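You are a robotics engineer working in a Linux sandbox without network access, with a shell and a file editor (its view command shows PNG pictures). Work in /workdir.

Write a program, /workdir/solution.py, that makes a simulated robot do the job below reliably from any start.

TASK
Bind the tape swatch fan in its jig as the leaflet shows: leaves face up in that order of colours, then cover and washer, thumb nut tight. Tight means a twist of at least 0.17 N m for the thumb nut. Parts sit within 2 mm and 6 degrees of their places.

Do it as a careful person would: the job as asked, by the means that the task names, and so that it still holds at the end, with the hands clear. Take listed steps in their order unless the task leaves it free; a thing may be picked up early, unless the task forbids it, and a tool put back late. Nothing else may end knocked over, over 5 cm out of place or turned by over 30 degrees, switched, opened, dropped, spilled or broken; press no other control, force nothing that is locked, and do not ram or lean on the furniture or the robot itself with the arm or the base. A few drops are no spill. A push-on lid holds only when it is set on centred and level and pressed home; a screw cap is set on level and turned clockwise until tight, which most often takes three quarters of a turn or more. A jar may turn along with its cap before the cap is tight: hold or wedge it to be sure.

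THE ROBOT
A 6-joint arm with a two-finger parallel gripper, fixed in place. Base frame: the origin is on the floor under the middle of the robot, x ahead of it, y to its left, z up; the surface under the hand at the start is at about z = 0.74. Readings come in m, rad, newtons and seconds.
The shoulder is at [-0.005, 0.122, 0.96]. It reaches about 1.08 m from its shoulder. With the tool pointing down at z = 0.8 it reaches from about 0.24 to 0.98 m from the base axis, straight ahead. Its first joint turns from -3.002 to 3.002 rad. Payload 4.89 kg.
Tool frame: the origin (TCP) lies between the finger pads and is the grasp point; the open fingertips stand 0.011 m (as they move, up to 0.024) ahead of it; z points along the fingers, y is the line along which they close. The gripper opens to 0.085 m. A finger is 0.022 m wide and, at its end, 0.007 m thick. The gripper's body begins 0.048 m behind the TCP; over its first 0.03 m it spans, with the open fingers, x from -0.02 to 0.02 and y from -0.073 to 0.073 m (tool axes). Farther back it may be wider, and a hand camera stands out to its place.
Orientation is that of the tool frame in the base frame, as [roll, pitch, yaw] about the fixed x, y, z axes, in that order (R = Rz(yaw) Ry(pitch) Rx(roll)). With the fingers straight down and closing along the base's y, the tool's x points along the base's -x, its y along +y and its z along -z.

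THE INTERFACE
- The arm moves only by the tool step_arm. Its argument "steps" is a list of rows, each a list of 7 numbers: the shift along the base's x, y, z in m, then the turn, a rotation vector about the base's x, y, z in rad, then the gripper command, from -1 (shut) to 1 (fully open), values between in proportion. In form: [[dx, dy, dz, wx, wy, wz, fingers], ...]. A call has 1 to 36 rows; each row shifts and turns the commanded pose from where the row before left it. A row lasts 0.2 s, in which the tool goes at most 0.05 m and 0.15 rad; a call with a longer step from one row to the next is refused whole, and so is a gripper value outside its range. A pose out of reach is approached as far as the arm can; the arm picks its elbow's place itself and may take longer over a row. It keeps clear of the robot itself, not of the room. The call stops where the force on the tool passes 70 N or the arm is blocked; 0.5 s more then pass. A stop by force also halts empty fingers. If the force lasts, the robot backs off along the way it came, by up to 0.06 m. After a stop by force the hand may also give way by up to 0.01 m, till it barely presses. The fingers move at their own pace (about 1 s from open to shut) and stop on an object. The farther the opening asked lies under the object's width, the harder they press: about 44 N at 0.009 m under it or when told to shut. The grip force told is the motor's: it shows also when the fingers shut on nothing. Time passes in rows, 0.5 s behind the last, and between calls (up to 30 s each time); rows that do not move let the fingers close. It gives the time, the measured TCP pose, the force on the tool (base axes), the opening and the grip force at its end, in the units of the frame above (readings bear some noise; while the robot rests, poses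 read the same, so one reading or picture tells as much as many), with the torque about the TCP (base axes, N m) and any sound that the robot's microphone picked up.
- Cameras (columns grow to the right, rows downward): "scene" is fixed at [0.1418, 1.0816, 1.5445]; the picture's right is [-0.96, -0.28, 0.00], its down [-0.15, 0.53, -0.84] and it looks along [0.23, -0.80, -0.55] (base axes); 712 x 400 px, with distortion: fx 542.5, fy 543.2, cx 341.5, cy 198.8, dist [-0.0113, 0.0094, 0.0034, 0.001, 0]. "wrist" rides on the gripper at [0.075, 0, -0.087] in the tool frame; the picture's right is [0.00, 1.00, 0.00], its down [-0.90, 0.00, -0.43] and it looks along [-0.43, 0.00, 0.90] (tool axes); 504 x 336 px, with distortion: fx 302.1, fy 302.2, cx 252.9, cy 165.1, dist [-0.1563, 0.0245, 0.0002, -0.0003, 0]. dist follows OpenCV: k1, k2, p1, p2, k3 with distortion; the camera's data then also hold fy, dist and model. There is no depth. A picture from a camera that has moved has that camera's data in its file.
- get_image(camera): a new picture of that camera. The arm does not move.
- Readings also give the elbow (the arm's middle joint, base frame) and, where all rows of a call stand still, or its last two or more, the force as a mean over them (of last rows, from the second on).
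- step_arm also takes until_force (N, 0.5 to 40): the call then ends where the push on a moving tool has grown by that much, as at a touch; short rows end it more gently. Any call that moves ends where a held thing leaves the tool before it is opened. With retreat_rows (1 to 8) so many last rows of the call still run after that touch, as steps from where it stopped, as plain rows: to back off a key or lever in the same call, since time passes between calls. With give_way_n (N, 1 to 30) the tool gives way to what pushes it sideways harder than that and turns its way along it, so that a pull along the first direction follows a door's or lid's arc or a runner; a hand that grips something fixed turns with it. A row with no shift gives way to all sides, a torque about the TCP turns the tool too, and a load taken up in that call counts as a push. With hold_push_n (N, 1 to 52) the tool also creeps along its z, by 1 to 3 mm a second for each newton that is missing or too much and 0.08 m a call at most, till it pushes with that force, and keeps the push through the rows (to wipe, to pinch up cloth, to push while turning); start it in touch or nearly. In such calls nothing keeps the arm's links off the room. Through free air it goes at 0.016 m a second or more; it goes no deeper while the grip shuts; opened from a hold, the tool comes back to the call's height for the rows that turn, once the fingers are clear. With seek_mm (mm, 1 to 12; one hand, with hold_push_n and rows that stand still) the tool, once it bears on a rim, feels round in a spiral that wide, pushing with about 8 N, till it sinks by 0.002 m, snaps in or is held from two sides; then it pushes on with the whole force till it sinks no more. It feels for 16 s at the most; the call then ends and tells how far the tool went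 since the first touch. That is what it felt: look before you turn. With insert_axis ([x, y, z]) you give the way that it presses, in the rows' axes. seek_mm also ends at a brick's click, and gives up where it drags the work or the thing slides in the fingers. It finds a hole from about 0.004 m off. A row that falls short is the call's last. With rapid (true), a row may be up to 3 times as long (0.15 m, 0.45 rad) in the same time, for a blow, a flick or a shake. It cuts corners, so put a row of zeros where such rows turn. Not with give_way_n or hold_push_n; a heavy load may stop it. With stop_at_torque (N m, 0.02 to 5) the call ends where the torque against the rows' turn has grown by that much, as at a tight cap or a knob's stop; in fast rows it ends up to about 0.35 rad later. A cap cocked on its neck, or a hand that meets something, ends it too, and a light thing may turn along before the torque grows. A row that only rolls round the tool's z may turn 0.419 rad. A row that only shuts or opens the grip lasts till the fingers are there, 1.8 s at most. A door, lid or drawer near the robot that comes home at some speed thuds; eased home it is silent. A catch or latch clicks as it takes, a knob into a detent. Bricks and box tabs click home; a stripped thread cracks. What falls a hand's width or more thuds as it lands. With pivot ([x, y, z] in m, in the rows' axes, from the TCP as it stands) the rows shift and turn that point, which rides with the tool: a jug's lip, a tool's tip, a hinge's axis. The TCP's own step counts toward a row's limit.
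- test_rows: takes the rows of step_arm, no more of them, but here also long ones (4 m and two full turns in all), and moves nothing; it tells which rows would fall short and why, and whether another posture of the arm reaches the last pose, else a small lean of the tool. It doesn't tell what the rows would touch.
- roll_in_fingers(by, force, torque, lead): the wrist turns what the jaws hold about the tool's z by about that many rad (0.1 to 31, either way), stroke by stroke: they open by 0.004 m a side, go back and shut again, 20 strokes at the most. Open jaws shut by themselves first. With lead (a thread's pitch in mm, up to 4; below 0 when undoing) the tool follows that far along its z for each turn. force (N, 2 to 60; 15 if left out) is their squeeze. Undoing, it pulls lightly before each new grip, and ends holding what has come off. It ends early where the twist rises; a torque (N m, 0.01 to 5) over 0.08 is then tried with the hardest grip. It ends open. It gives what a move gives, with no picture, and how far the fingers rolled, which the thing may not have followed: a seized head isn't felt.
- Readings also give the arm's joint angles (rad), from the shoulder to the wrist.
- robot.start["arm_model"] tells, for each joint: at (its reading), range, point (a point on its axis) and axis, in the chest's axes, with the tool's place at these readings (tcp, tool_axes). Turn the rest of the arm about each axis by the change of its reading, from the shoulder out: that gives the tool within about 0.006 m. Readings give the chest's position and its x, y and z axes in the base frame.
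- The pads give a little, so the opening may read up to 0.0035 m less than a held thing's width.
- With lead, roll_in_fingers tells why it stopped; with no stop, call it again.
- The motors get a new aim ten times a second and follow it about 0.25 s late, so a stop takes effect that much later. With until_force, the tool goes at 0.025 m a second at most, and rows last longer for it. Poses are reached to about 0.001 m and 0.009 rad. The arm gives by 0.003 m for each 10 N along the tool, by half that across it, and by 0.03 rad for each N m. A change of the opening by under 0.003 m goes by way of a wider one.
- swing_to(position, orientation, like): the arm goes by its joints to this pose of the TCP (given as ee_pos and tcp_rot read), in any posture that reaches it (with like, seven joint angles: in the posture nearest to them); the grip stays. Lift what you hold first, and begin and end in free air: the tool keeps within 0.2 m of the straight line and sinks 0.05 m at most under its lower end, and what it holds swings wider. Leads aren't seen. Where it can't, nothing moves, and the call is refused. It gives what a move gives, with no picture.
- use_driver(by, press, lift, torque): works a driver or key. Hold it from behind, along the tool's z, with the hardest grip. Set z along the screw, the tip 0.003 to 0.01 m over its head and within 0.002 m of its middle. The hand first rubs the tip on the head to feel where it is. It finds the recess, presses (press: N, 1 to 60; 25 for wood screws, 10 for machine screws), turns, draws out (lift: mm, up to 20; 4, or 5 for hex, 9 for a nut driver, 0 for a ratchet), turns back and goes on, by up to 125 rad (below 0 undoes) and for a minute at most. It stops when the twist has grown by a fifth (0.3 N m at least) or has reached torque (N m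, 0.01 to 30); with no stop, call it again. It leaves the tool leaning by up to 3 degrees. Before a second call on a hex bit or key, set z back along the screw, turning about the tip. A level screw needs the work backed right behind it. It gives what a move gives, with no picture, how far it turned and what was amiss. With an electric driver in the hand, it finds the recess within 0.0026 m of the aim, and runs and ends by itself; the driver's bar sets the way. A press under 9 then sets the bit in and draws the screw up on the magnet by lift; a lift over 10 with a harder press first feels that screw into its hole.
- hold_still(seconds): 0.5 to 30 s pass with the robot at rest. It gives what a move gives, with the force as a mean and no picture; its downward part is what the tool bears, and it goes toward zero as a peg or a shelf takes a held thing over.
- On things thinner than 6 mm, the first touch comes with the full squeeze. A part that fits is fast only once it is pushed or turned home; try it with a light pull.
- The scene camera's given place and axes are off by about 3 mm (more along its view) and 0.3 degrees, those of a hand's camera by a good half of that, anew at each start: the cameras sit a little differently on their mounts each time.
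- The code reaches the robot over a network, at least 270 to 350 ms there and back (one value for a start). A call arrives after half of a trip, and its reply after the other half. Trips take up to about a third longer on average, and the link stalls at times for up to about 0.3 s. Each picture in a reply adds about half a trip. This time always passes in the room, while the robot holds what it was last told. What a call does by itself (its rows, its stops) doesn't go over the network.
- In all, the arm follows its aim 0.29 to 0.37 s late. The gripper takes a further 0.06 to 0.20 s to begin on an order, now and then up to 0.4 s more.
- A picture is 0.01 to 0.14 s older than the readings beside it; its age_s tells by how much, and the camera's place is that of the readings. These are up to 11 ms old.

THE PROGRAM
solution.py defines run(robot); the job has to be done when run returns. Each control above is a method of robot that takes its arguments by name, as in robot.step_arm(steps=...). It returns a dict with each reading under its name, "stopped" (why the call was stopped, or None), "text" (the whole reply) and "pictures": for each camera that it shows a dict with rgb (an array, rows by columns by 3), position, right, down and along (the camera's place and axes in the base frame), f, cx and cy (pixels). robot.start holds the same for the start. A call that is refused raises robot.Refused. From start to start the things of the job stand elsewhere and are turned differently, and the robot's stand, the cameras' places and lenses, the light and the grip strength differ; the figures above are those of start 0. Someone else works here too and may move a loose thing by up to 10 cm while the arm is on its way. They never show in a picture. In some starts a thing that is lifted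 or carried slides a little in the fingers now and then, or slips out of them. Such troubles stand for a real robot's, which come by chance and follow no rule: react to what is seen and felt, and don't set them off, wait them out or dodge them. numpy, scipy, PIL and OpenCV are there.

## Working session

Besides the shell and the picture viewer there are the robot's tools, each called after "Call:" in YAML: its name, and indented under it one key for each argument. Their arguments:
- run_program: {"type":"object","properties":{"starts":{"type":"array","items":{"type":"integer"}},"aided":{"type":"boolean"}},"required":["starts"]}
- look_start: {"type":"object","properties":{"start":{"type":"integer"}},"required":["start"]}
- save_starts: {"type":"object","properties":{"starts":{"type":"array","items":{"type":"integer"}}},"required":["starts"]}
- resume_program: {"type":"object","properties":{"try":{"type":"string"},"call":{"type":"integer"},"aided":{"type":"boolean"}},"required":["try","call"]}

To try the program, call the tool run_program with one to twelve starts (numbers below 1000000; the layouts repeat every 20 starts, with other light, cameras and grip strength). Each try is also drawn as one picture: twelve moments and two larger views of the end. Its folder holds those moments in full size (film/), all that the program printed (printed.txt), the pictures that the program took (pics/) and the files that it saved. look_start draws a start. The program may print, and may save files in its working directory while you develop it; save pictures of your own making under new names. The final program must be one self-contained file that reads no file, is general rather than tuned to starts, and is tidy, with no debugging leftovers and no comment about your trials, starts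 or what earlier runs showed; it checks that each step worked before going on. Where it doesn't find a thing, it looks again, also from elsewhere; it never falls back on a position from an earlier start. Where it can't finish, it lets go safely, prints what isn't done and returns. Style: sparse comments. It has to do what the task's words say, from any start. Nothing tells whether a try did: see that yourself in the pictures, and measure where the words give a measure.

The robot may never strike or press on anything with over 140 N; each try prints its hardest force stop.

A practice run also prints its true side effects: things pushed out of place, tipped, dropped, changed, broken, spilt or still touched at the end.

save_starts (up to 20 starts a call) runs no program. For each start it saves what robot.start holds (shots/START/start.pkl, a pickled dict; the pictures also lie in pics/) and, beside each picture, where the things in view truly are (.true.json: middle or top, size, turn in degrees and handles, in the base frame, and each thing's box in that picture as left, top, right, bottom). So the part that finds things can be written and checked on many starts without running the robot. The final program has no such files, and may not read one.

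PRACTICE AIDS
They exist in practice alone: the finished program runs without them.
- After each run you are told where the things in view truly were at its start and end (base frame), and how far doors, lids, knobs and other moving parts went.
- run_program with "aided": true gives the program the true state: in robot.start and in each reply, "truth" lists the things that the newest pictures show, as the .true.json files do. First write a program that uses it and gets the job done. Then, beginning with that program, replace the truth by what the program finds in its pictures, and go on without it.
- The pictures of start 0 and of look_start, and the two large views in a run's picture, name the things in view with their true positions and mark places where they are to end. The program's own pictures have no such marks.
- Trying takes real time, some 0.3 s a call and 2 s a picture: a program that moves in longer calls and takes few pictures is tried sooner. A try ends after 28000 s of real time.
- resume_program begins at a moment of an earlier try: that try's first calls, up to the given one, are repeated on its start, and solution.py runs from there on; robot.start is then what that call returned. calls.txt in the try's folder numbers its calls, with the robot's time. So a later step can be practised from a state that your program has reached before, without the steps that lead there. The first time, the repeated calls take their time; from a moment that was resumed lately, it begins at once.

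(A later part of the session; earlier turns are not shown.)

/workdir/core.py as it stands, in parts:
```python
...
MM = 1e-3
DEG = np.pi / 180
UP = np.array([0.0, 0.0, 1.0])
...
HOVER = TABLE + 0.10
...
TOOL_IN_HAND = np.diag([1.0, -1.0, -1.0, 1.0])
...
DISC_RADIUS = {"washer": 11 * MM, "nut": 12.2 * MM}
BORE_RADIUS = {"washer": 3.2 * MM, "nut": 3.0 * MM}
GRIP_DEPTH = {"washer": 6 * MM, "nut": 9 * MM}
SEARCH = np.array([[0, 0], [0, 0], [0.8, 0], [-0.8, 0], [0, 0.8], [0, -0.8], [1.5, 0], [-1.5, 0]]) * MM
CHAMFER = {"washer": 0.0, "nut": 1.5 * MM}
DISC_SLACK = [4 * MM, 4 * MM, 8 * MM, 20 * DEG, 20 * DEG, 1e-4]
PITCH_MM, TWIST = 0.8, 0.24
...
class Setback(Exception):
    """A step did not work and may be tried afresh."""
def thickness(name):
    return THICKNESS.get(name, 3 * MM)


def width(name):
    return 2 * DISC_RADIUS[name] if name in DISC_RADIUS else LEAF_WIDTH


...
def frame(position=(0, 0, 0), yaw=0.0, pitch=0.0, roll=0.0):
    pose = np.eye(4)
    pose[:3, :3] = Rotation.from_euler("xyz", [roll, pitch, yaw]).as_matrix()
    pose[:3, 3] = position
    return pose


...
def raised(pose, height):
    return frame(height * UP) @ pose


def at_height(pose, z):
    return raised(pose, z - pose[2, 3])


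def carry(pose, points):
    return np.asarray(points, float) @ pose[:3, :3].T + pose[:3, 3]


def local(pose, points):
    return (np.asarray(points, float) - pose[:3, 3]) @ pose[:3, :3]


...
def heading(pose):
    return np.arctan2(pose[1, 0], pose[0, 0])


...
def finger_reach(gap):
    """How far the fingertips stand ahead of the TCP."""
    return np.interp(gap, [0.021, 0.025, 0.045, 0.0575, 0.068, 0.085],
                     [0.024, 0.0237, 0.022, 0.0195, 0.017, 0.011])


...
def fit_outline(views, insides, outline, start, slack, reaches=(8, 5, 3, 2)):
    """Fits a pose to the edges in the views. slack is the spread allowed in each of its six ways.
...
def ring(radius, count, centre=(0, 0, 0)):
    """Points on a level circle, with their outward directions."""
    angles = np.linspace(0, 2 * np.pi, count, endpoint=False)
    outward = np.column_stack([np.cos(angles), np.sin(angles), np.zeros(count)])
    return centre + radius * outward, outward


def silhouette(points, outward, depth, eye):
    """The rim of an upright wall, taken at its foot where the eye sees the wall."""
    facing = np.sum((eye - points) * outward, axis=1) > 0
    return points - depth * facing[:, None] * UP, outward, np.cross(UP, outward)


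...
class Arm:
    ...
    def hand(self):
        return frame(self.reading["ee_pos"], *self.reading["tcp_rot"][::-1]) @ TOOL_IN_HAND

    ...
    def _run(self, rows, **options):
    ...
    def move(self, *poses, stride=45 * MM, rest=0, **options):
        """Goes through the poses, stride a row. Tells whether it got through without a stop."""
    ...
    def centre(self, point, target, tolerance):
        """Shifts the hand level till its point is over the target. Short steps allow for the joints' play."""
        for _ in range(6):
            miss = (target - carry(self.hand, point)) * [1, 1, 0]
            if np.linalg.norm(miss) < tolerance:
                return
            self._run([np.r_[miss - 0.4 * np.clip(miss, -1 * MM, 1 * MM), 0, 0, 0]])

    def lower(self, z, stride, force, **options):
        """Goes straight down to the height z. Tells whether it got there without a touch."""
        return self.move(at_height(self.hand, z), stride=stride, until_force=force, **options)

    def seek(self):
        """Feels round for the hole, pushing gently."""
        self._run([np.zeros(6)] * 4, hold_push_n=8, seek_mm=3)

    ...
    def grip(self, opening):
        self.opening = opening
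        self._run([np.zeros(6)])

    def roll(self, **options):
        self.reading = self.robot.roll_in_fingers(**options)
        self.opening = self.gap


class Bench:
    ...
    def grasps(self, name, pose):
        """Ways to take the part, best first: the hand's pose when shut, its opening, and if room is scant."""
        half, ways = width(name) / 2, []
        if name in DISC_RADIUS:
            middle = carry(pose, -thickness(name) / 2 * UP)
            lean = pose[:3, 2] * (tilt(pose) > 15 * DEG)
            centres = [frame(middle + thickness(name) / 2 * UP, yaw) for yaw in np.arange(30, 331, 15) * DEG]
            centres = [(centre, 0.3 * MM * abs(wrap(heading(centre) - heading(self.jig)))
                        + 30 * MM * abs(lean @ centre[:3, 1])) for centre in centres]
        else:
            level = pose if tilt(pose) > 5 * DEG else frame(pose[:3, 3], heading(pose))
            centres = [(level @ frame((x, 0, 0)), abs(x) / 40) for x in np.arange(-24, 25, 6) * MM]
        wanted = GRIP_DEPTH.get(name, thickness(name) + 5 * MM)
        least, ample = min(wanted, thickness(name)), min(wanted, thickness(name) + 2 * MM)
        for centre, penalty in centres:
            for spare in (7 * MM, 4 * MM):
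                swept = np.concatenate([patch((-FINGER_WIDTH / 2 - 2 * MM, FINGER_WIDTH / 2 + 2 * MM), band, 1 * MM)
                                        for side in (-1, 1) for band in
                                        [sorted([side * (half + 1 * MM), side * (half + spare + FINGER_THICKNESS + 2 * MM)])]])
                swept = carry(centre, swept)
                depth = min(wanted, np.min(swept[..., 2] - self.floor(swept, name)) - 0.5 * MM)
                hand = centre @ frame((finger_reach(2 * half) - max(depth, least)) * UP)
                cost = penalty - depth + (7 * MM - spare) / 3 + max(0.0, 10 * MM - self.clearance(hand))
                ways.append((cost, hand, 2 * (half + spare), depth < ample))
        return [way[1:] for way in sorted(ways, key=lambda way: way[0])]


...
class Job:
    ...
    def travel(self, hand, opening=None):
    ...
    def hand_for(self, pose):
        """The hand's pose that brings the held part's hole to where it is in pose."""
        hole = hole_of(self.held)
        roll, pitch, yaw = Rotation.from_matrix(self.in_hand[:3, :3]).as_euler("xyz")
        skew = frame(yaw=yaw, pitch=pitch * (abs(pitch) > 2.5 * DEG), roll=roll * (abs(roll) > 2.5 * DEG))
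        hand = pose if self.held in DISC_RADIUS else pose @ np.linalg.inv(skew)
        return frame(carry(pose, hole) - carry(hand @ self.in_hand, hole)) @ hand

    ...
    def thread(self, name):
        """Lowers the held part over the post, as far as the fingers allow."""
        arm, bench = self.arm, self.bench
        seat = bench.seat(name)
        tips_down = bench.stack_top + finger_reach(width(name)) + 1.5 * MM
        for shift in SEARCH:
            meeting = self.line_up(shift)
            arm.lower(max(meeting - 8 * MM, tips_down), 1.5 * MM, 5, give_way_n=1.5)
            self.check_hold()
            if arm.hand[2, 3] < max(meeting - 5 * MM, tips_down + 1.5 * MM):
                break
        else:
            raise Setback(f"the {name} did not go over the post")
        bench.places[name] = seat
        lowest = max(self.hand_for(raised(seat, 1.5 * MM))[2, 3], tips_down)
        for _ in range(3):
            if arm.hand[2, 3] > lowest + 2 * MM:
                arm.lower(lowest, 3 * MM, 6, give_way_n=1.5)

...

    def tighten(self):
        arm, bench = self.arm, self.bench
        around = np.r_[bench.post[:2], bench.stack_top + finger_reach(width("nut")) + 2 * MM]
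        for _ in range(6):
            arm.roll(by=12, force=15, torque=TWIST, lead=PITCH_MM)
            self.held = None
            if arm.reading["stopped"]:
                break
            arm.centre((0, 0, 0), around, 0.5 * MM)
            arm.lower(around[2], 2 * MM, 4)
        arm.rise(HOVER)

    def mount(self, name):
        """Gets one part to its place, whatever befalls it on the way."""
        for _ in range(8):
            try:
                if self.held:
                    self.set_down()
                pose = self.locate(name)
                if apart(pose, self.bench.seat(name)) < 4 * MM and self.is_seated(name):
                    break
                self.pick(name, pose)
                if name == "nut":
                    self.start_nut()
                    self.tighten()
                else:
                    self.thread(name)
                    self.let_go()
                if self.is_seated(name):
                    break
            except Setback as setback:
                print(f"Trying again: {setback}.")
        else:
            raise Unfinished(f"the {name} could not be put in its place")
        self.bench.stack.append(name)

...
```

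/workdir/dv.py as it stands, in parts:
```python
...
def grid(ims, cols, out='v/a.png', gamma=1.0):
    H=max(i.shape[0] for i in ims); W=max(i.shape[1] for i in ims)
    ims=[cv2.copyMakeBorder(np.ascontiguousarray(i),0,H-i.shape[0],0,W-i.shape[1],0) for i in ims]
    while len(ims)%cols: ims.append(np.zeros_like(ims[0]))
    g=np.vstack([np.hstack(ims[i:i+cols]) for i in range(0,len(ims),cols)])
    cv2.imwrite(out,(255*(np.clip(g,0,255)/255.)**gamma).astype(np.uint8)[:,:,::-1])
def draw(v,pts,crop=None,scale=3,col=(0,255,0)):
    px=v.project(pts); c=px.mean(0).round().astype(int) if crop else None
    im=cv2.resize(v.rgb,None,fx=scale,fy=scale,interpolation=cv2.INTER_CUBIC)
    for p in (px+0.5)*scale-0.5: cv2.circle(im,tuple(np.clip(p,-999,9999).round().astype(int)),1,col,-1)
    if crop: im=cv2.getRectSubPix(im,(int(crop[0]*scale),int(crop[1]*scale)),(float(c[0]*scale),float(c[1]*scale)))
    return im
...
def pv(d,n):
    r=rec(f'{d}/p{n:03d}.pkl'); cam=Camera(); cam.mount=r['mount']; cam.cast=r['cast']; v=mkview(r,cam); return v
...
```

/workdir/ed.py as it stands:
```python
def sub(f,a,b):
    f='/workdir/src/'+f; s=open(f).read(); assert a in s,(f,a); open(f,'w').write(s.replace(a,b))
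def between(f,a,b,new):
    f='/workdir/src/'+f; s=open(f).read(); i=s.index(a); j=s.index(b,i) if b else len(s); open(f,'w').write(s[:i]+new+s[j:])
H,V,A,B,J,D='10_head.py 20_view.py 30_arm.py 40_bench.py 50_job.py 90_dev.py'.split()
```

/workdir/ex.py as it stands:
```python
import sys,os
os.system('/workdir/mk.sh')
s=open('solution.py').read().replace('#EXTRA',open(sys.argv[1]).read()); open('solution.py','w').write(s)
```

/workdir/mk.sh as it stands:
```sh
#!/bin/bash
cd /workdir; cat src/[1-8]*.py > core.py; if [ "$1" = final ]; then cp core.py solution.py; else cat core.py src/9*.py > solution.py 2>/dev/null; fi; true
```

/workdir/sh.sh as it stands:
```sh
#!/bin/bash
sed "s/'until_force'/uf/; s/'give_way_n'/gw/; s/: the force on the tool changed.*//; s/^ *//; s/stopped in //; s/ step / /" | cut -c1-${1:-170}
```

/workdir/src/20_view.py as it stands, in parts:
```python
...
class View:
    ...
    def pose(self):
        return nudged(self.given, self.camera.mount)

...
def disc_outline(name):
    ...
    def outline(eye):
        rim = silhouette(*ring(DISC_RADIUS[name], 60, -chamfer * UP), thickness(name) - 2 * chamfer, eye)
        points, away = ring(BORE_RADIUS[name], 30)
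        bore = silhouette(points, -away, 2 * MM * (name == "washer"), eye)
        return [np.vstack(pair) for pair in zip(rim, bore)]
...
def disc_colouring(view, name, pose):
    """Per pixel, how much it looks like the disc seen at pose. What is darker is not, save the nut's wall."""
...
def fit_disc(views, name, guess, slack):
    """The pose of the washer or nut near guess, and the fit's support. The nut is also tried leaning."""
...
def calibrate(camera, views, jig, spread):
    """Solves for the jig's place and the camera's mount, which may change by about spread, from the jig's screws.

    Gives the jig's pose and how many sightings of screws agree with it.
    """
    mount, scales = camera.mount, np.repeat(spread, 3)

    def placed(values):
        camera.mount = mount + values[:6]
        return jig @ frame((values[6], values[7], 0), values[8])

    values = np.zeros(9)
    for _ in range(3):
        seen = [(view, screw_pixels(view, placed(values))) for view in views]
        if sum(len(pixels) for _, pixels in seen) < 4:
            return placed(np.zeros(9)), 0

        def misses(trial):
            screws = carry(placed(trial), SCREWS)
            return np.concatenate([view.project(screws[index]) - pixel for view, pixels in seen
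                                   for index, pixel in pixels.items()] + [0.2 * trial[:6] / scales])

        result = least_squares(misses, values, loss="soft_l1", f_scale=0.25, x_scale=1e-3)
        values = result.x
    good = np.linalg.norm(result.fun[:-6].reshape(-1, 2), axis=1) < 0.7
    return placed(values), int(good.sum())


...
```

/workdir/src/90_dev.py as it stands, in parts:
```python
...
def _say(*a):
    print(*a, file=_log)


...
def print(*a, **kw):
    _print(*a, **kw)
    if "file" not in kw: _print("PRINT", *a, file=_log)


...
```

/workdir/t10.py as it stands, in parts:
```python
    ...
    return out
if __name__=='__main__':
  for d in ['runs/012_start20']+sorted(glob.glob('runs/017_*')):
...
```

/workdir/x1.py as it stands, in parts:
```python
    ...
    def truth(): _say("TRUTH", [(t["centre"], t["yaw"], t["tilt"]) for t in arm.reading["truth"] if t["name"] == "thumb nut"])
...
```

View /workdir/runs/018_start30/film.png

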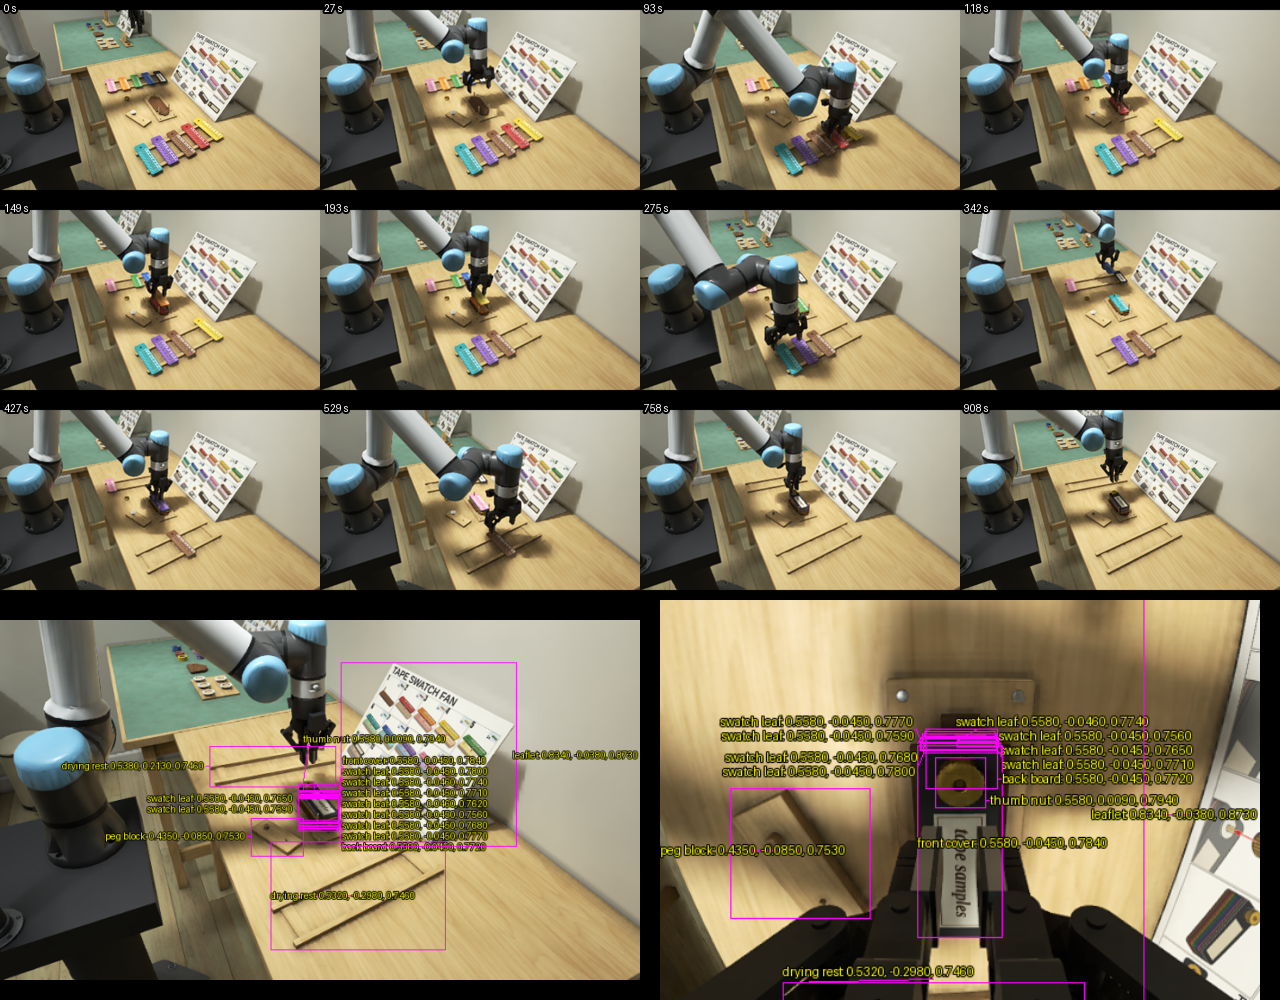

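```bash
cd /workdir && for s in 30 31 25; do echo == $s; grep "roll n0" runs/018_start$s/log.txt | sed 's/{.by.*lead.: 0.8}//' | ./sh.sh 220; grep "< feel_height" runs/018_start$s/log.txt | awk '{printf "%s ", $4}'; echo; grep "fit_disc" runs/018_start$s/log.txt | ./sh.sh; done; grep -B32 -A3 "missed the nut" runs/018_start31/log.txt | grep -v picture | tail -24 | ./sh.sh 150
```

```text
== 30
#396 t757.7 roll n0  (557.0,8.8,822.3 y122.5 p0.5 r-0.4) F[-1.0, 0.2, 0.4] T[0.02, 0.01, 0.0] gap37.5  {'fingers rolled': 12.008, 'strokes': 5}
#404 t818.8 roll n0  (557.4,9.3,813.4 y154.6 p0.5 r0.1) F[-0.3, -1.1, -0.3] T[0.01, 0.0, -0.01] gap37.5  {'fingers rolled': 12.008, 'strokes': 6}
#411 t878.0 roll n0  (556.6,9.4,813.1 y-173.0 p0.7 r1.1) F[0.4, 0.0, 0.4] T[0.03, 0.0, 0.0] gap37.5  {'fingers rolled': 12.008, 'strokes': 6}
#413 t895.9 roll n0  (558.4,9.5,813.1 y112.7 p1.4 r-0.1) F[0.5, -0.7, -0.3] T[0.0, -0.01, -0.01] gap37.1 STOP the twist at the wrist rose to the torque asked for {'fingers rolled': 1.78, 'strokes': 3}
0.7583 0.7610 0.7637 0.7666 0.7697 0.7726 0.7844 0.7844 0.7754 0.7855 0.7782 0.7814 0.7852 0.7875 0.7998 
< fit_disc washer 2 [(421.8,-55.1,764.2 y-0.0 p0.9 r-3.1), 0.9833]
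< fit_disc washer 1 [(498.9,8.0,811.4 y90.2 p-8.5 r0.1), 0.5482]
< fit_disc washer 1 [(556.6,9.7,787.5 y90.0 p0.0 r0.0), 0.7552]
< fit_disc nut 2 [(434.9,81.9,754.1 y-0.1 p-2.7 r-7.5), 0.9087]
< fit_disc nut 1 [(554.6,10.9,822.7 y90.2 p3.6 r0.7), 0.8265]
< fit_disc nut 1 [(556.7,8.3,799.5 y90.0 p0.0 r-0.0), 0.6427]
== 31
#356 t702.9 roll n0  (558.7,-41.3,820.5 y122.2 p0.2 r0.8) F[-0.2, 1.2, 0.2] T[-0.02, -0.02, 0.0] gap37.8  {'fingers rolled': 12.008, 'strokes': 5}
#364 t763.4 roll n0  (558.4,-41.0,812.3 y154.8 p-0.6 r1.3) F[0.5, 0.6, 0.8] T[0.0, 0.01, -0.01] gap37.8  {'fingers rolled': 12.008, 'strokes': 6}
#369 t811.0 roll n0  (558.6,-40.5,812.2 y7.2 p1.3 r-0.3) F[0.6, -0.9, -0.2] T[0.02, -0.01, -0.01] gap37.8  {'fingers rolled': 12.008, 'strokes': 5}
#372 t838.1 roll n0  (558.5,-41.2,812.5 y134.3 p-0.9 r0.8) F[0.3, -0.2, -0.4] T[-0.03, 0.0, 0.01] gap37.8 STOP the twist at the wrist rose to the torque asked for {'fingers rolled': 1.833, 'strokes': 3}
0.7581 0.7609 0.7637 0.7670 0.7695 0.7725 0.7757 0.7784 0.7814 0.7883 0.7850 0.7876 0.7998 
< fit_disc washer 2 [(393.8,-64.2,765.2 y0.0 p0.4 r2.3), 0.8611]
< fit_disc washer 1 [(497.1,-42.4,812.1 y89.5 p-7.8 r0.1), 0.4822]
< fit_disc washer 1 [(557.6,-41.5,787.4 y89.6 p0.0 r-0.0), 0.8649]
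< fit_disc nut 2 [(472.3,-4.4,753.2 y1.8 p-4.6 r-6.8), 0.8234]
< fit_disc nut 2 [(396.3,21.1,753.1 y1.7 p-2.3 r-7.2), 0.8211]
< fit_disc nut 1 [(557.9,-41.2,820.5 y89.3 p3.4 r0.2), 0.9886]
< fit_disc nut 1 [(558.0,-41.4,799.5 y89.6 p0.0 r-0.0), 0.7309]
== 25
#485 t851.0 roll n0  (607.0,-40.3,822.0 y122.0 p0.0 r-0.1) F[0.5, 0.2, 0.1] T[-0.02, 0.0, 0.01] gap37.3  {'fingers rolled': 12.008, 'strokes': 5}
#493 t911.3 roll n0  (608.2,-40.5,811.1 y153.9 p0.6 r-0.1) F[0.4, 0.6, -0.2] T[0.03, -0.01, -0.03] gap37.3  {'fingers rolled': 12.008, 'strokes': 6}
#501 t971.4 roll n0  (607.0,-40.4,812.2 y-173.3 p0.8 r1.1) F[0.5, -0.8, 1.1] T[-0.01, 0.03, 0.02] gap37.3  {'fingers rolled': 12.008, 'strokes': 6}
#504 t990.0 roll n0  (607.3,-40.6,813.5 y126.4 p1.0 r0.2) F[-0.8, -0.3, -0.4] T[-0.05, 0.0, 0.01] gap37.3 STOP the twist at the wrist rose to the torque asked for {'fingers rolled': 1.868, 'strokes': 3}
0.7580 0.7610 0.7638 0.7670 0.7697 0.7726 0.7843 0.7844 0.7753 0.7785 0.7863 0.7864 0.7812 0.7853 0.7875 0.8001 
< fit_disc washer 2 [(494.6,5.3,764.9 y0.0 p0.2 r0.4), 0.9444]
< fit_disc washer 1 [(545.8,-40.0,811.9 y89.5 p-6.6 r0.4), 0.6120]
< fit_disc washer 1 [(607.8,-40.8,787.5 y89.5 p0.0 r-0.0), 0.8658]
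< fit_disc nut 2 [(618.1,14.3,757.6 y-2.8 p-5.5 r-28.4), 0.8837]
< fit_disc nut 1 [(608.5,-35.6,821.5 y89.7 p29.0 r0.4), 0.9219]
< fit_disc nut 2 [(605.3,-101.7,798.2 y-0.9 p-2.7 r-4.4), 0.8820]
< fit_disc nut 1 [(605.8,-40.9,822.8 y89.5 p4.7 r0.3), 0.9439]
< fit_disc nut 1 [(607.8,-40.7,799.5 y89.5 p-0.0 r0.0), 0.5583]
> mount nut
> locate nut
> inspect nut (475.2,-0.0,758.0 y0.4 p-4.9 r-8.4)
#327 t600.0 n1  (558.2,-40.9,829.8 y89.4 p0.1 r-0.0) F[-0.3, -0.5, 0.6] T[0.0, -0.03, -0.01] gap12.4  
#328 t601.6 n3  (475.0,-39.5,840.3 y90.0 p-0.4 r-0.0) F[0.7, 0.0, -0.3] T[-0.02, 0.03, -0.02] gap85.4  
< fit_part view54 nut = [(472.4,-4.6,753.3 y0.5 p-1.3 r-7.9), 0.7746] 
#330 t604.1 n3  (424.4,-39.2,840.2 y90.0 p-0.4 r-0.0) F[-0.2, -0.2, 0.0] T[0.01, 0.03, 0.01] gap85.4  
< fit_disc nut 2 [(472.3,-4.4,753.2 y1.8 p-4.6 r-6.8), 0.8234]
< inspect = (472.3,-4.4,753.2 y1.8 p-4.6 r-6.8) 
< locate = (472.3,-4.4,753.2 y1.8 p-4.6 r-6.8) 
> pick nut (472.3,-4.4,753.2 y1.8 p-4.6 r-6.8)
> reach_around nut (472.3,-4.4,753.2 y1.8 p-4.6 r-6.8) (472.8,-5.1,768.0 y90.0 p0.0 r0.0) 0.0384 False
#332 t607.6 n3  (473.1,-6.8,829.8 y89.9 p0.3 r0.0) F[0.0, -0.3, -0.8] T[-0.01, 0.0, -0.01] gap38.9  
#333 t610.6 n10 {uf: 5} (472.5,-3.9,781.7 y89.9 p0.1 r-0.0) F[0.3, -0.3, -0.6] T[0.01, 0.0, 0.0] gap38.9  
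#334 t611.7 n1  (473.4,-4.6,782.0 y89.9 p0.1 r-0.1) F[-0.1, 0.0, 0.3] T[0.04, -0.02, -0.01] gap38.9  
#335 t612.9 n1  (473.0,-5.6,782.0 y89.9 p0.1 r-0.1) F[-0.2, 0.5, -0.6] T[-0.01, -0.03, 0.03] gap38.9  
#336 t615.9 n10 {uf: 4} (472.9,-5.3,768.3 y89.9 p0.1 r-0.1) F[-0.2, 0.4, 0.0] T[0.01, 0.0, 0.02] gap38.9  
< reach_around = True 
#337 t617.7 n1  (472.8,-5.3,768.3 y90.4 p0.1 r-0.1) F[0.1, 0.4, 0.4] T[0.03, -0.03, 0.02] gap0.2  
#338 t619.5 n1  (472.8,-5.3,768.3 y90.4 p0.1 r-0.1) F[-0.8, -0.3, -0.7] T[0.01, 0.03, 0.02] gap38.7  
PRINT Trying again: the fingers missed the nut.
> locate nut
> inspect nut (472.3,-4.4,753.2 y1.8 p-4.6 r-6.8)
#339 t621.6 n4  (472.7,-5.3,829.9 y90.4 p0.1 r-0.1) F[-0.2, 0.5, 0.5] T[0.0, -0.01, -0.03] gap38.7  
```

```bash
cd /workdir && grep -B42 -A14 "missed the brown" runs/018_start25/log.txt | grep -v "n1  " | ./sh.sh 140
```

```text
#312 t542.9 n9 {uf: 5, gw: 1.5} (606.9,-92.5,805.8 y89.8 p0.2 r-3.1) F[-0.3, -0.3, -0.6] T[-0.03, 0.02, -0.01] gap45.0  
#313 t544.2 n2 {uf: 6, gw: 1.5} (606.8,-92.8,802.8 y89.8 p-0.2 r-3.2) F[-0.4, -0.6, 4.9] T[0.23, 0.02, 0.05] gap45.0  
> let_go
#315 t547.4 n2  (606.0,-91.9,829.2 y89.8 p0.0 r-3.0) F[0.4, 0.4, 0.4] T[-0.02, 0.02, 0.01] gap56.5  
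#316 t548.8 n2  (607.7,-94.8,845.4 y89.3 p0.0 r-0.2) F[-0.1, 0.5, -0.3] T[-0.02, 0.0, -0.04] gap85.0  
#317 picture 44
> feel_height (607.4,-94.0,781.3 y89.6 p0.0 r0.0)
#318 t550.7 n2  (608.0,-93.4,830.6 y89.7 p0.1 r0.3) F[0.3, 0.4, -0.2] T[0.05, 0.04, 0.03] gap26.6  
#319 t552.0 n2 {uf: 4} (606.0,-94.9,820.4 y89.7 p0.0 r-0.2) F[-0.7, 0.1, -0.6] T[0.01, 0.03, -0.03] gap11.8  
#321 t555.8 n13 {uf: 4} (608.9,-93.8,810.3 y89.6 p-0.1 r-0.2) F[-0.6, 0.9, 1.0] T[0.05, 0.01, 0.02] gap11.8 STOP row 9
< feel_height = 0.7863 
< is_seated brown = False 
> locate brown
> inspect brown (607.4,-94.0,781.3 y89.6 p0.0 r0.0)
#323 t558.4 n2  (607.3,-92.9,847.2 y89.6 p0.1 r-0.1) F[-0.7, 0.2, 0.6] T[-0.01, -0.05, 0.0] gap77.3  
#324 picture 45
< fit_part view45 brown = [(606.9,-92.8,791.8 y90.1 p-7.7 r-0.4), 0.6785] 
< inspect = (606.9,-92.8,791.8 y90.1 p-7.7 r-0.4) 
< locate = (606.9,-92.8,791.8 y90.1 p-7.7 r-0.4) 
#325 t560.3 n2  (607.7,-94.8,845.4 y89.6 p0.0 r0.0) F[1.5, -0.5, -0.5] T[0.03, 0.0, -0.02] gap85.3  
#326 picture 46
> feel_height (607.4,-94.0,781.3 y89.6 p0.0 r0.0)
#327 t562.8 n2  (606.6,-94.8,830.6 y89.1 p-0.3 r0.2) F[-0.7, -0.6, 0.9] T[0.05, 0.0, -0.02] gap11.6  
#328 t564.1 n2 {uf: 4} (609.0,-94.7,820.4 y89.6 p0.2 r0.0) F[-1.1, -0.1, 0.9] T[-0.01, 0.0, -0.04] gap11.6  
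#330 t567.7 n13 {uf: 4} (607.4,-93.7,810.4 y89.6 p0.1 r0.0) F[0.1, 0.1, -0.3] T[-0.01, 0.02, 0.0] gap11.6 STOP row 8
< feel_height = 0.7864 
< is_seated brown = False 
> pick brown (606.9,-92.8,791.8 y90.1 p-7.7 r-0.4)
> reach_around brown (606.9,-92.8,791.8 y90.1 p-7.7 r-0.4) (606.8,-94.7,805.7 y90.1 p-7.7 r-0.4) 0.0590 False
#332 t571.0 n3  (605.5,-95.1,845.3 y90.3 p-7.9 r-0.2) F[0.1, -0.1, -0.4] T[0.0, -0.01, -0.01] gap58.9  
#333 t573.1 n6 {uf: 5} (608.0,-95.7,821.3 y90.4 p-7.6 r-0.8) F[0.1, -1.0, 0.1] T[0.0, 0.0, -0.01] gap58.9  
#335 t577.4 n11 {uf: 4} (608.0,-95.0,805.4 y90.4 p-7.6 r-0.8) F[-0.1, -0.6, 0.0] T[-0.01, 0.01, -0.01] gap58.9  
< reach_around = True 
PRINT Trying again: the fingers missed the brown.
> locate brown
> inspect brown (606.9,-92.8,791.8 y90.1 p-7.7 r-0.4)
#338 t582.9 n2  (606.9,-94.6,830.6 y90.4 p-7.5 r-0.8) F[-0.6, -1.7, -0.1] T[-0.01, 0.02, -0.03] gap59.7  
#339 t584.4 n3  (605.6,-92.5,856.8 y90.1 p0.2 r0.1) F[-0.1, -0.3, 0.5] T[0.01, 0.0, 0.02] gap85.3  
#340 picture 47
< fit_part view47 brown = [(605.9,-91.8,793.0 y90.1 p-7.3 r-1.7), 0.6892] 
< inspect = (605.9,-91.8,793.0 y90.1 p-7.3 r-1.7) 
< locate = (605.9,-91.8,793.0 y90.1 p-7.3 r-1.7) 
#341 t586.4 n2  (607.3,-93.2,845.0 y89.5 p-0.3 r0.3) F[-0.4, -0.3, 0.3] T[-0.01, -0.03, 0.02] gap85.3  
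#342 picture 48
> feel_height (607.4,-94.0,781.3 y89.6 p0.0 r0.0)
#343 t588.8 n2  (607.5,-95.0,831.4 y89.5 p0.0 r-0.2) F[-0.8, -0.7, -0.2] T[0.01, -0.03, 0.0] gap11.9  
#344 t590.2 n2 {uf: 4} (608.7,-94.5,819.4 y89.6 p0.0 r-0.1) F[-0.2, 0.0, 0.1] T[-0.01, -0.02, 0.01] gap11.9  
```

```bash
cd /workdir && cat > st.py <<'E'
import re,sys,glob
for d in sorted(glob.glob(sys.argv[1])):
    L=open(d+'/log.txt').read().split('\n'); print('==',d); row=None
    for l in L:
        if l.startswith('> thread'): row=l.split()[2][:3]+':'
        elif row and 'measure_held =' in l: row+=' ['+l.split('(')[1].rstrip(') ').replace('y','').replace('p','').replace('r','')+']'
        elif row and ('give_way' in l or 'hold_push' in l):
            m=re.search(r'\(.*,.*,(.*) y.*F\[.*, .*, (.*)\] T\[(.*?),',l); row+=f" {m[1][1:]}/{float(m[3]):.2f}".replace('0.','.')+('!' if 'STOP' in l else '')
        elif row and '< is_seated' in l: print(row, '' if 'True' in l else 'HUNG'); row=None
E
python3 st.py 'runs/018_*'
```

```text
== runs/018_start25
red: [-0.4,0.2,-13.9 -0.4 0.6 0.1] 05.9/.02 78.2/.02 
ora: [0.5,0.1,-15.9 -0.3 0.2 -0.4] 07.9/-.03 8.4/-.01 
yel: [-0.5,0.2,-15.9 -0.2 0.0 -0.1] 08.0/.04 04.4/.08! 03.9/.02! 03.5/.10! 
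gre: [0.2,0.0,-13.8 -0.4 0.0 0.1] 06.0/-.02 87.0/-.05 
tea: [0.6,0.1,-13.5 -0.4 0.1 0.3] 04.6/.04 9.2/-.04 
blu: [-0.2,-0.2,-13.3 -0.5 0.4 0.3] 05.5/-.02 92.1/-.02 
pur: [-0.4,0.2,-15.5 -0.3 0.2 -0.7] 07.4/.00 03.5/-.03! 02.9/-.02! 01.4/.04! HUNG
pur: [-0.2,0.6,-14.5 -0.4 0.4 -0.5] 06.6/.04 02.9/-.01! 96.1/.02 
pin: [-0.2,0.2,-13.9 -0.5 0.3 0.1] 05.9/-.12 02.9/.03! 99.6/.01 
bro: [-1.5,-0.4,-13.9 -0.2 0.4 3.0] 05.8/-.03 02.8/.23 HUNG
cov: [-0.0,-0.2,-12.1 -0.3 0.3 0.3] 12.2/.02! [-0.3,-0.0,-11.9 -0.3 0.3 0.8] 12.9/.06! [0.3,-0.2,-11.9 -0.3 0.3 0.6] 12.0/.07! [0.4,0.1,-12.1 -0.4 0.3 0.3] 05.4/.01 
was: [-0.1,-0.2,-18.5 -0.0 -6.7 0.6] 1.6/.00 
== runs/018_start30
red: [-0.0,0.7,-13.9 -0.0 0.2 -0.3] 06.9/.02 77.7/.04 
ora: [-0.0,0.7,-15.1 -0.2 0.2 -0.3] 07.1/-.10 8.9/-.01 
yel: [1.0,0.5,-15.1 -0.1 0.1 -0.5] 06.1/.04 04.0/-.02! 84.4/-.01 
gre: [0.6,1.0,-13.7 0.1 0.1 -0.2] 05.4/.01 01.7/.04! 01.3/.00! 99.4/.03! 
tea: [-0.3,1.1,-12.8 -0.2 0.3 -0.6] 05.6/-.01 0.8/.00! 9.1/.02 
blu: [1.2,0.9,-14.5 -0.3 0.4 -0.4] 06.3/-.02 93.5/.02 
pur: [0.4,0.8,-14.3 -0.2 0.4 -0.5] 06.3/-.01 03.3/-.03! 02.8/.02! 02.2/.01! HUNG
pur: [-1.3,0.9,-17.5 -0.2 1.8 0.0] 11.0/-.02 08.3/.05! 95.5/.01 
pin: [-0.7,0.8,-16.7 -0.0 -0.0 -0.8] 09.2/-.02 05.4/.08! 04.6/-.01! 04.0/.02! HUNG
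bro: [0.3,0.8,-13.9 0.0 0.2 -0.8] 06.9/-.01 02.2/-.02 
cov: [0.4,0.9,-12.2 -0.1 -0.0 -0.1] 05.2/.00 
was: [-1.6,0.2,-18.1 -0.0 -8.3 0.4] 1.8/.00 
== runs/018_start31
red: [-0.0,0.7,-13.7 -0.2 0.1 -0.2] 06.0/.01 77.7/.00 
ora: [-0.8,0.6,-14.0 0.2 0.0 -0.6] 06.1/.02 8.7/.02 
yel: [0.1,0.9,-14.0 -0.2 -0.0 -0.4] 06.4/.01 01.5/.02! 84.3/-.03 
gre: [-0.7,0.5,-13.4 0.3 0.2 -0.6] 05.1/-.01 0.6/-.04! 98.5/-.02! 87.1/.01 
tea: [-0.4,0.8,-13.1 -0.0 -0.2 -0.1] 05.3/-.02 97.2/.02! 9.1/.01 
blu: [0.5,0.9,-14.3 0.0 0.3 0.1] 05.3/-.03 93.1/.00 
pur: [-0.1,0.6,-15.0 0.2 -0.2 -0.2] 07.0/.00 96.1/-.01 
pin: [-0.4,1.0,-13.4 0.1 0.3 -0.3] 06.3/-.03 98.6/.01 
bro: [0.0,0.2,-14.4 0.2 -0.1 -0.4] 06.5/.01 01.3/.00 
cov: [-0.2,0.5,-13.2 0.1 0.3 -0.3] 06.1/.03 HUNG
was: [-0.4,0.5,-18.1 -0.0 -7.8 0.3] 11.0/.02 
```

```bash
cd /workdir && cat > t9.py <<'E'
from t10 import *
def P(p): r=Rotation.from_matrix(p[:3,:3]).as_euler('xyz',degrees=True); return np.r_[p[:3,3]*1e3,r[:2]].round(1)
ims=[];im2=[]
for d in sorted(glob.glob('runs/018_*')):
    L=open(d+'/log.txt').read(); n=int(re.search(r'thread washer.*?picture (\d+)',L,re.S)[1])
    v=pv(d,n); h=v.tool@TOOL_IN_HAND; g=h@frame((0,0,-0.018)); p,su=fit_disc([v],'washer',g,[4 * MM, 1 * MM, 1.5*MM, 2 * DEG, 15 * DEG, 1e-4]); print(P(np.linalg.inv(h)@p),round(su,2),local(h,v.truth['washer']['centre'])*1e3,v.truth['washer']['tilt'])
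    pts=carry(p,disc_outline('washer')(local(p,v.pose[:3,3]))[0])
    ims.append(draw(v,pts,crop=(80,70),scale=6))
    v.rgb=np.dstack([disc_colouring(v,'washer',g)*200,v.clear*80,v.clear*0]).astype(np.float32); im2.append(draw(v,pts,crop=(80,70),scale=6))
grid(ims+im2,3,gamma=0.7)
E
python3 t9.py
```

```text
[  0.1  -0.2 -18.4   0.6  -6.7] 0.63 [ -0.05  -0.43 -20.4 ] 1
[ -1.6   0.2 -18.1   0.5  -8.3] 0.53 [ -0.56   0.11 -19.5 ] 0
[ -0.4   0.5 -18.    0.3  -7.9] 0.48 [ -0.     0.57 -20.2 ] 0
```

View /workdir/v/a.png

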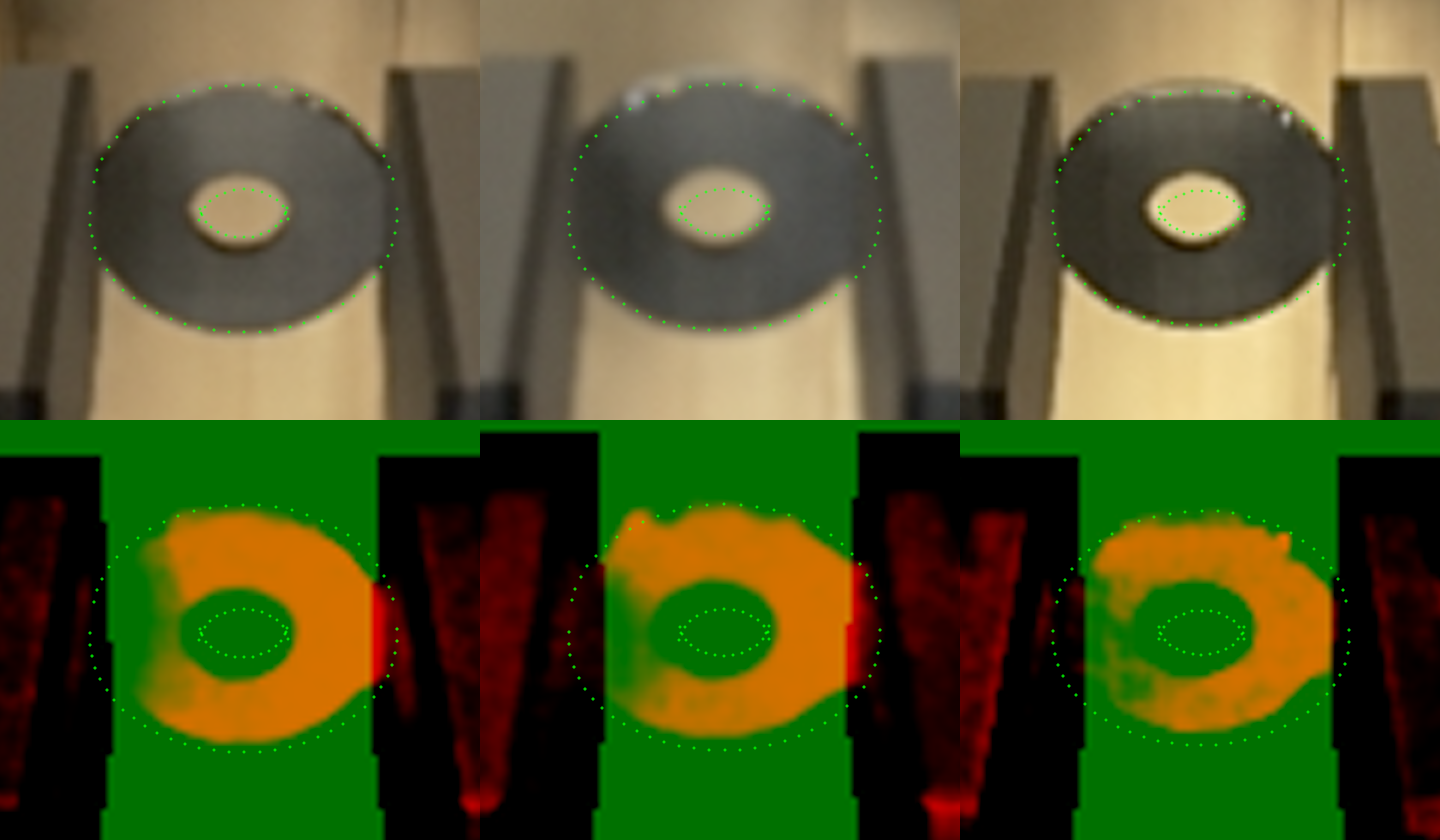

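```bash
cd /workdir && cat > t11.py <<'E'
from t10 import *
import core, itertools
def P(p): r=Rotation.from_matrix(p[:3,:3]).as_euler('xyz',degrees=True); return np.r_[p[:3,3]*1e3,r[:2]].round(1)
def outline(R,ch,rb,bt,bd,T):
    def o(eye):
        rim = silhouette(*ring(R, 60, -ch * UP), T - 2 * ch, eye)
        points, away = ring(rb, 30,-bt*UP)
        bore = silhouette(points, -away, bd, eye)
        return [np.vstack(pair) for pair in zip(rim, bore)]
    return o
def cases(name):
    out=[]
    for d in sorted(glob.glob('runs/018_*')):
        L=open(d+'/log.txt').read(); L=L[L.index('mount '+name):]
        if name=='washer': L=L[:L.index('mount nut')]
        for n in re.findall(r'picture (\d+)',L):
            v=pv(d,int(n)); t=v.truth.get(name)
            if t and t['tilt']<3 and np.hypot(*(np.array(t['centre'][:2])-v.truth['board']['centre'][:2]-np.array([0,.054])))>0.004 or (t and t['centre'][2]>0.805 and t['tilt']<3):
                g=frame(np.array(t['centre'])+thickness(name)/2*UP,np.pi/2); out.append((v,g,disc_colouring(v,name,g)))
    return out
def ev(C,o):
    r=[fit_outline([v],[i],o,g,[2*MM,2*MM,0.7*MM,10*DEG,10*DEG,1e-4],(4,2,2)) for v,g,i in C]
    e=np.array([P(np.linalg.inv(c[1])@p) for c,(p,s) in zip(C,r)]); s=np.array([s for p,s in r])
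    return round(s.mean(),2),round(s.min(),2),e.mean(0).round(1),e.std(0).round(1)
if __name__=='__main__':
    C=cases('washer'); print(len(C))
    for R,ch,rb in itertools.product((10.8,11),(0,0.5),(3.5,3.8)):
        print(R,ch,rb,*ev(C,outline(R*MM,ch*MM,rb*MM,ch*MM,(2-2*ch)*MM,2*MM)))
    C=cases('nut'); print(len(C))
    for R,ch,rb,bt in itertools.product((12,12.4),(0.7,1.5),(3,3.4),(0,)):
        print(R,ch,rb,bt,*ev(C,outline(R*MM,ch*MM,rb*MM,bt*MM,0,12*MM)))
    ims=[]
    for v,g,i in C[:8]:
        o=outline(12.2*MM,1.5*MM,3*MM,0,0,12*MM); p,s=fit_outline([v],[i],o,g,[2*MM,2*MM,0.7*MM,1*DEG,1*DEG,1e-4],(4,2,2)); ims.append(draw(v,carry(p,o(local(p,v.pose[:3,3]))[0]),crop=(70,70),scale=5))
    grid(ims,4,gamma=0.7)
E
python3 t11.py
```

```text
10
10.8 0 3.5 0.88 0.61 [-0.   0.1  0.2 -0.2 -0.9] [0.4 0.5 0.2 1.  2.1]
10.8 0 3.8 0.87 0.66 [-0.   0.1  0.2  0.3 -1.5] [0.5 0.5 0.3 1.4 2.2]
10.8 0.5 3.5 0.91 0.67 [-0.   0.1  0.3 -0.8  1.1] [0.5 0.5 0.2 2.2 2.3]
10.8 0.5 3.8 0.86 0.72 [0.  0.1 0.3 0.2 0.5] [0.5 0.5 0.2 2.5 2.5]
11 0 3.5 0.87 0.51 [-0.1  0.1  0.   0.1 -2.8] [0.4 0.5 0.2 1.7 2. ]
11 0 3.8 0.89 0.67 [-0.2  0.1  0.   0.4 -3.8] [0.4 0.5 0.2 2.3 2.4]
11 0.5 3.5 0.92 0.69 [-0.1  0.   0.1 -0.1 -1. ] [0.5 0.5 0.2 1.4 2.3]
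11 0.5 3.8 0.89 0.74 [-0.1  0.1  0.1 -0.2 -1.2] [0.5 0.5 0.2 1.7 2.7]
12
12 0.7 3 0 0.84 0.7 [ 0.4  0.7  0.  -1.3  4. ] [0.5 0.4 0.2 2.9 2.6]
12 0.7 3.4 0 0.8 0.64 [ 0.1  0.8 -0.1 -1.4  2.4] [0.5 0.4 0.2 2.1 2. ]
12 1.5 3 0 0.84 0.7 [ 0.4  0.8  0.3 -1.5  4.6] [0.4 0.4 0.1 2.7 2.9]
12 1.5 3.4 0 0.8 0.67 [ 0.2  0.8  0.2 -1.9  2.9] [0.4 0.4 0.1 2.4 1.8]
12.4 0.7 3 0 0.79 0.58 [ 0.4  0.6 -0.3 -1.5  4.2] [0.4 0.3 0.1 3.1 3.2]
12.4 0.7 3.4 0 0.76 0.65 [ 0.3  0.7 -0.3 -2.1  4. ] [0.6 0.4 0.1 2.9 3.8]
12.4 1.5 3 0 0.84 0.67 [ 0.3  0.7 -0.2 -1.5  4.5] [0.5 0.4 0.1 2.8 3. ]
12.4 1.5 3.4 0 0.82 0.71 [ 0.2  0.7 -0.2 -1.8  3.1] [0.6 0.4 0.1 2.5 3.7]
```

View /workdir/v/a.png

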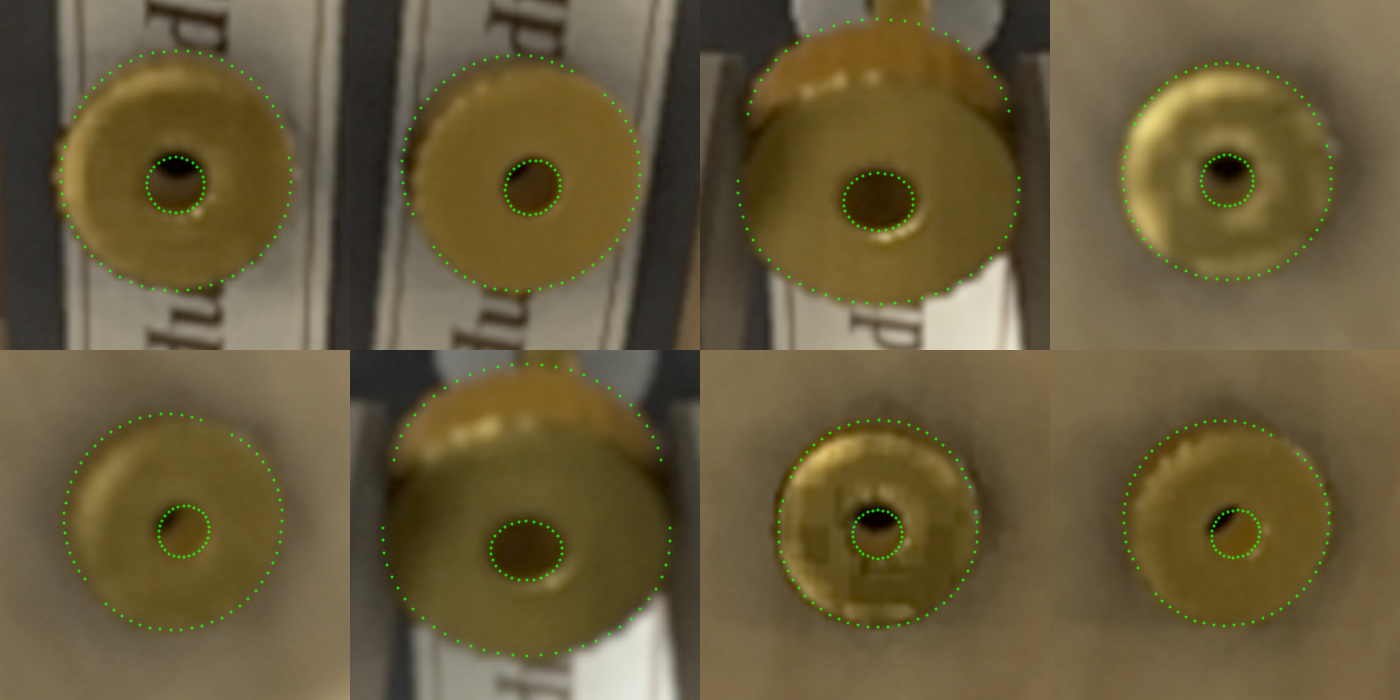

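```bash
cd /workdir && cat > e4.py <<'E'
from ed import *
sub(H,'BORE_RADIUS = {"washer": 3.2 * MM','BORE_RADIUS = {"washer": 3.6 * MM')
sub(H,'CHAMFER = {"washer": 0.0,','CHAMFER = {"washer": 0.5 * MM,')
sub(V,'''ring(BORE_RADIUS[name], 30)
        bore = silhouette(points, -away, 2 * MM * (name == "washer"), eye)''','''ring(BORE_RADIUS[name], 30, -0.7 * MM * UP)
        bore = silhouette(points, -away, 0.8 * MM * (name == "washer"), eye)''')
sub(B,'GRIP_DEPTH.get(name, thickness(name) + 5 * MM)','GRIP_DEPTH.get(name, thickness(name) + 3.5 * MM)')
sub(A,'''    def seek(self):''','''    def jiggle(self, sink):
        """Sinks that far while swaying to and fro along four lines."""
        phase = np.arange(25) * 2 * np.pi / 6
        sway = 1.5 * MM * np.sin(phase)
        path = np.column_stack([sway * np.cos(phase / 8), sway * np.sin(phase / 8), -sink * np.minimum(1, phase / np.pi)])
        self._run(list(np.pad(np.diff(path, axis=0), ((0, 0), (0, 3)))))

    def seek(self):''')
sub(J,'''        for _ in range(3):
            if arm.hand[2, 3] > lowest + 2 * MM:
                arm.lower(lowest, 3 * MM, 6, give_way_n=1.5)
''','''        for _ in range(3):
            if arm.lower(lowest, 2.5 * MM, 4, give_way_n=1.5, rest=3) and arm.reading["ft_force"][2] < 1.3:
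                break
            arm.jiggle(np.clip(arm.hand[2, 3] - lowest, 0, 1.5 * MM))  # the hole has caught on the post's shoulder
''')
sub(J,'finger_reach(width(name)) + 1.5 * MM\n','finger_reach(width(name)) + 1 * MM\n')
sub(J,'roll * (abs(roll) > 2.5 * DEG)','roll * (abs(roll) > 4 * DEG)')
between(J,'    def tighten','    def mount','''    def tighten(self):
        """Runs the nut down till two calls in a row end at the twist."""
        arm, bench = self.arm, self.bench
        around = np.r_[bench.post[:2], bench.stack_top + finger_reach(width("nut")) + 3 * MM]
        stops = 0
        for _ in range(8):
            arm.roll(by=1 if stops else 13, force=15, torque=TWIST, lead=PITCH_MM)
            self.held = None
            stops = stops + 1 if "rose to the torque" in (arm.reading["stopped"] or "") else 0
            if stops == 2:
                return
            arm.centre((0, 0, 0), around, 0.9 * MM)
            arm.lower(around[2], 2 * MM, 4)
        raise Setback("the nut did not come tight")

''')
E
python3 e4.py; cat > x2.py <<'E'
_do0 = Job.do
def _do(s):
    _do0(s)
    arm, bench = s.arm, s.bench
    around = frame(np.r_[bench.post[:2], bench.stack_top + finger_reach(width("nut")) + 3 * MM], np.pi / 2)
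    s.travel(at_height(around, HOVER), 38 * MM); arm.move(raised(around, 18 * MM)); arm.centre((0, 0, 0), around[:3, 3], 0.5 * MM); arm.lower(around[2, 3], 2 * MM, 4)
    arm.grip(0.0)
    for k in range(45):
        arm._run([np.r_[0, 0, 0, 0, 0, -0.012 if k < 12 else -0.04]] + [np.zeros(6)] * 2)
        _say("TQ", round(np.degrees(heading(arm.hand)), 2), arm.reading["torque"][2], [t["yaw"] for t in arm.reading["truth"] if t["name"] == "thumb nut"], {k: v for k, v in arm.reading.items() if "sound" in k or "heard" in k})
        if abs(arm.reading["torque"][2]) > 0.8: break
    arm.grip(40 * MM)
Job.do = _do
E
python3 ex.py x2.py; python3 -c "import solution" && rm -f log.txt
```

```text
(no output)
```

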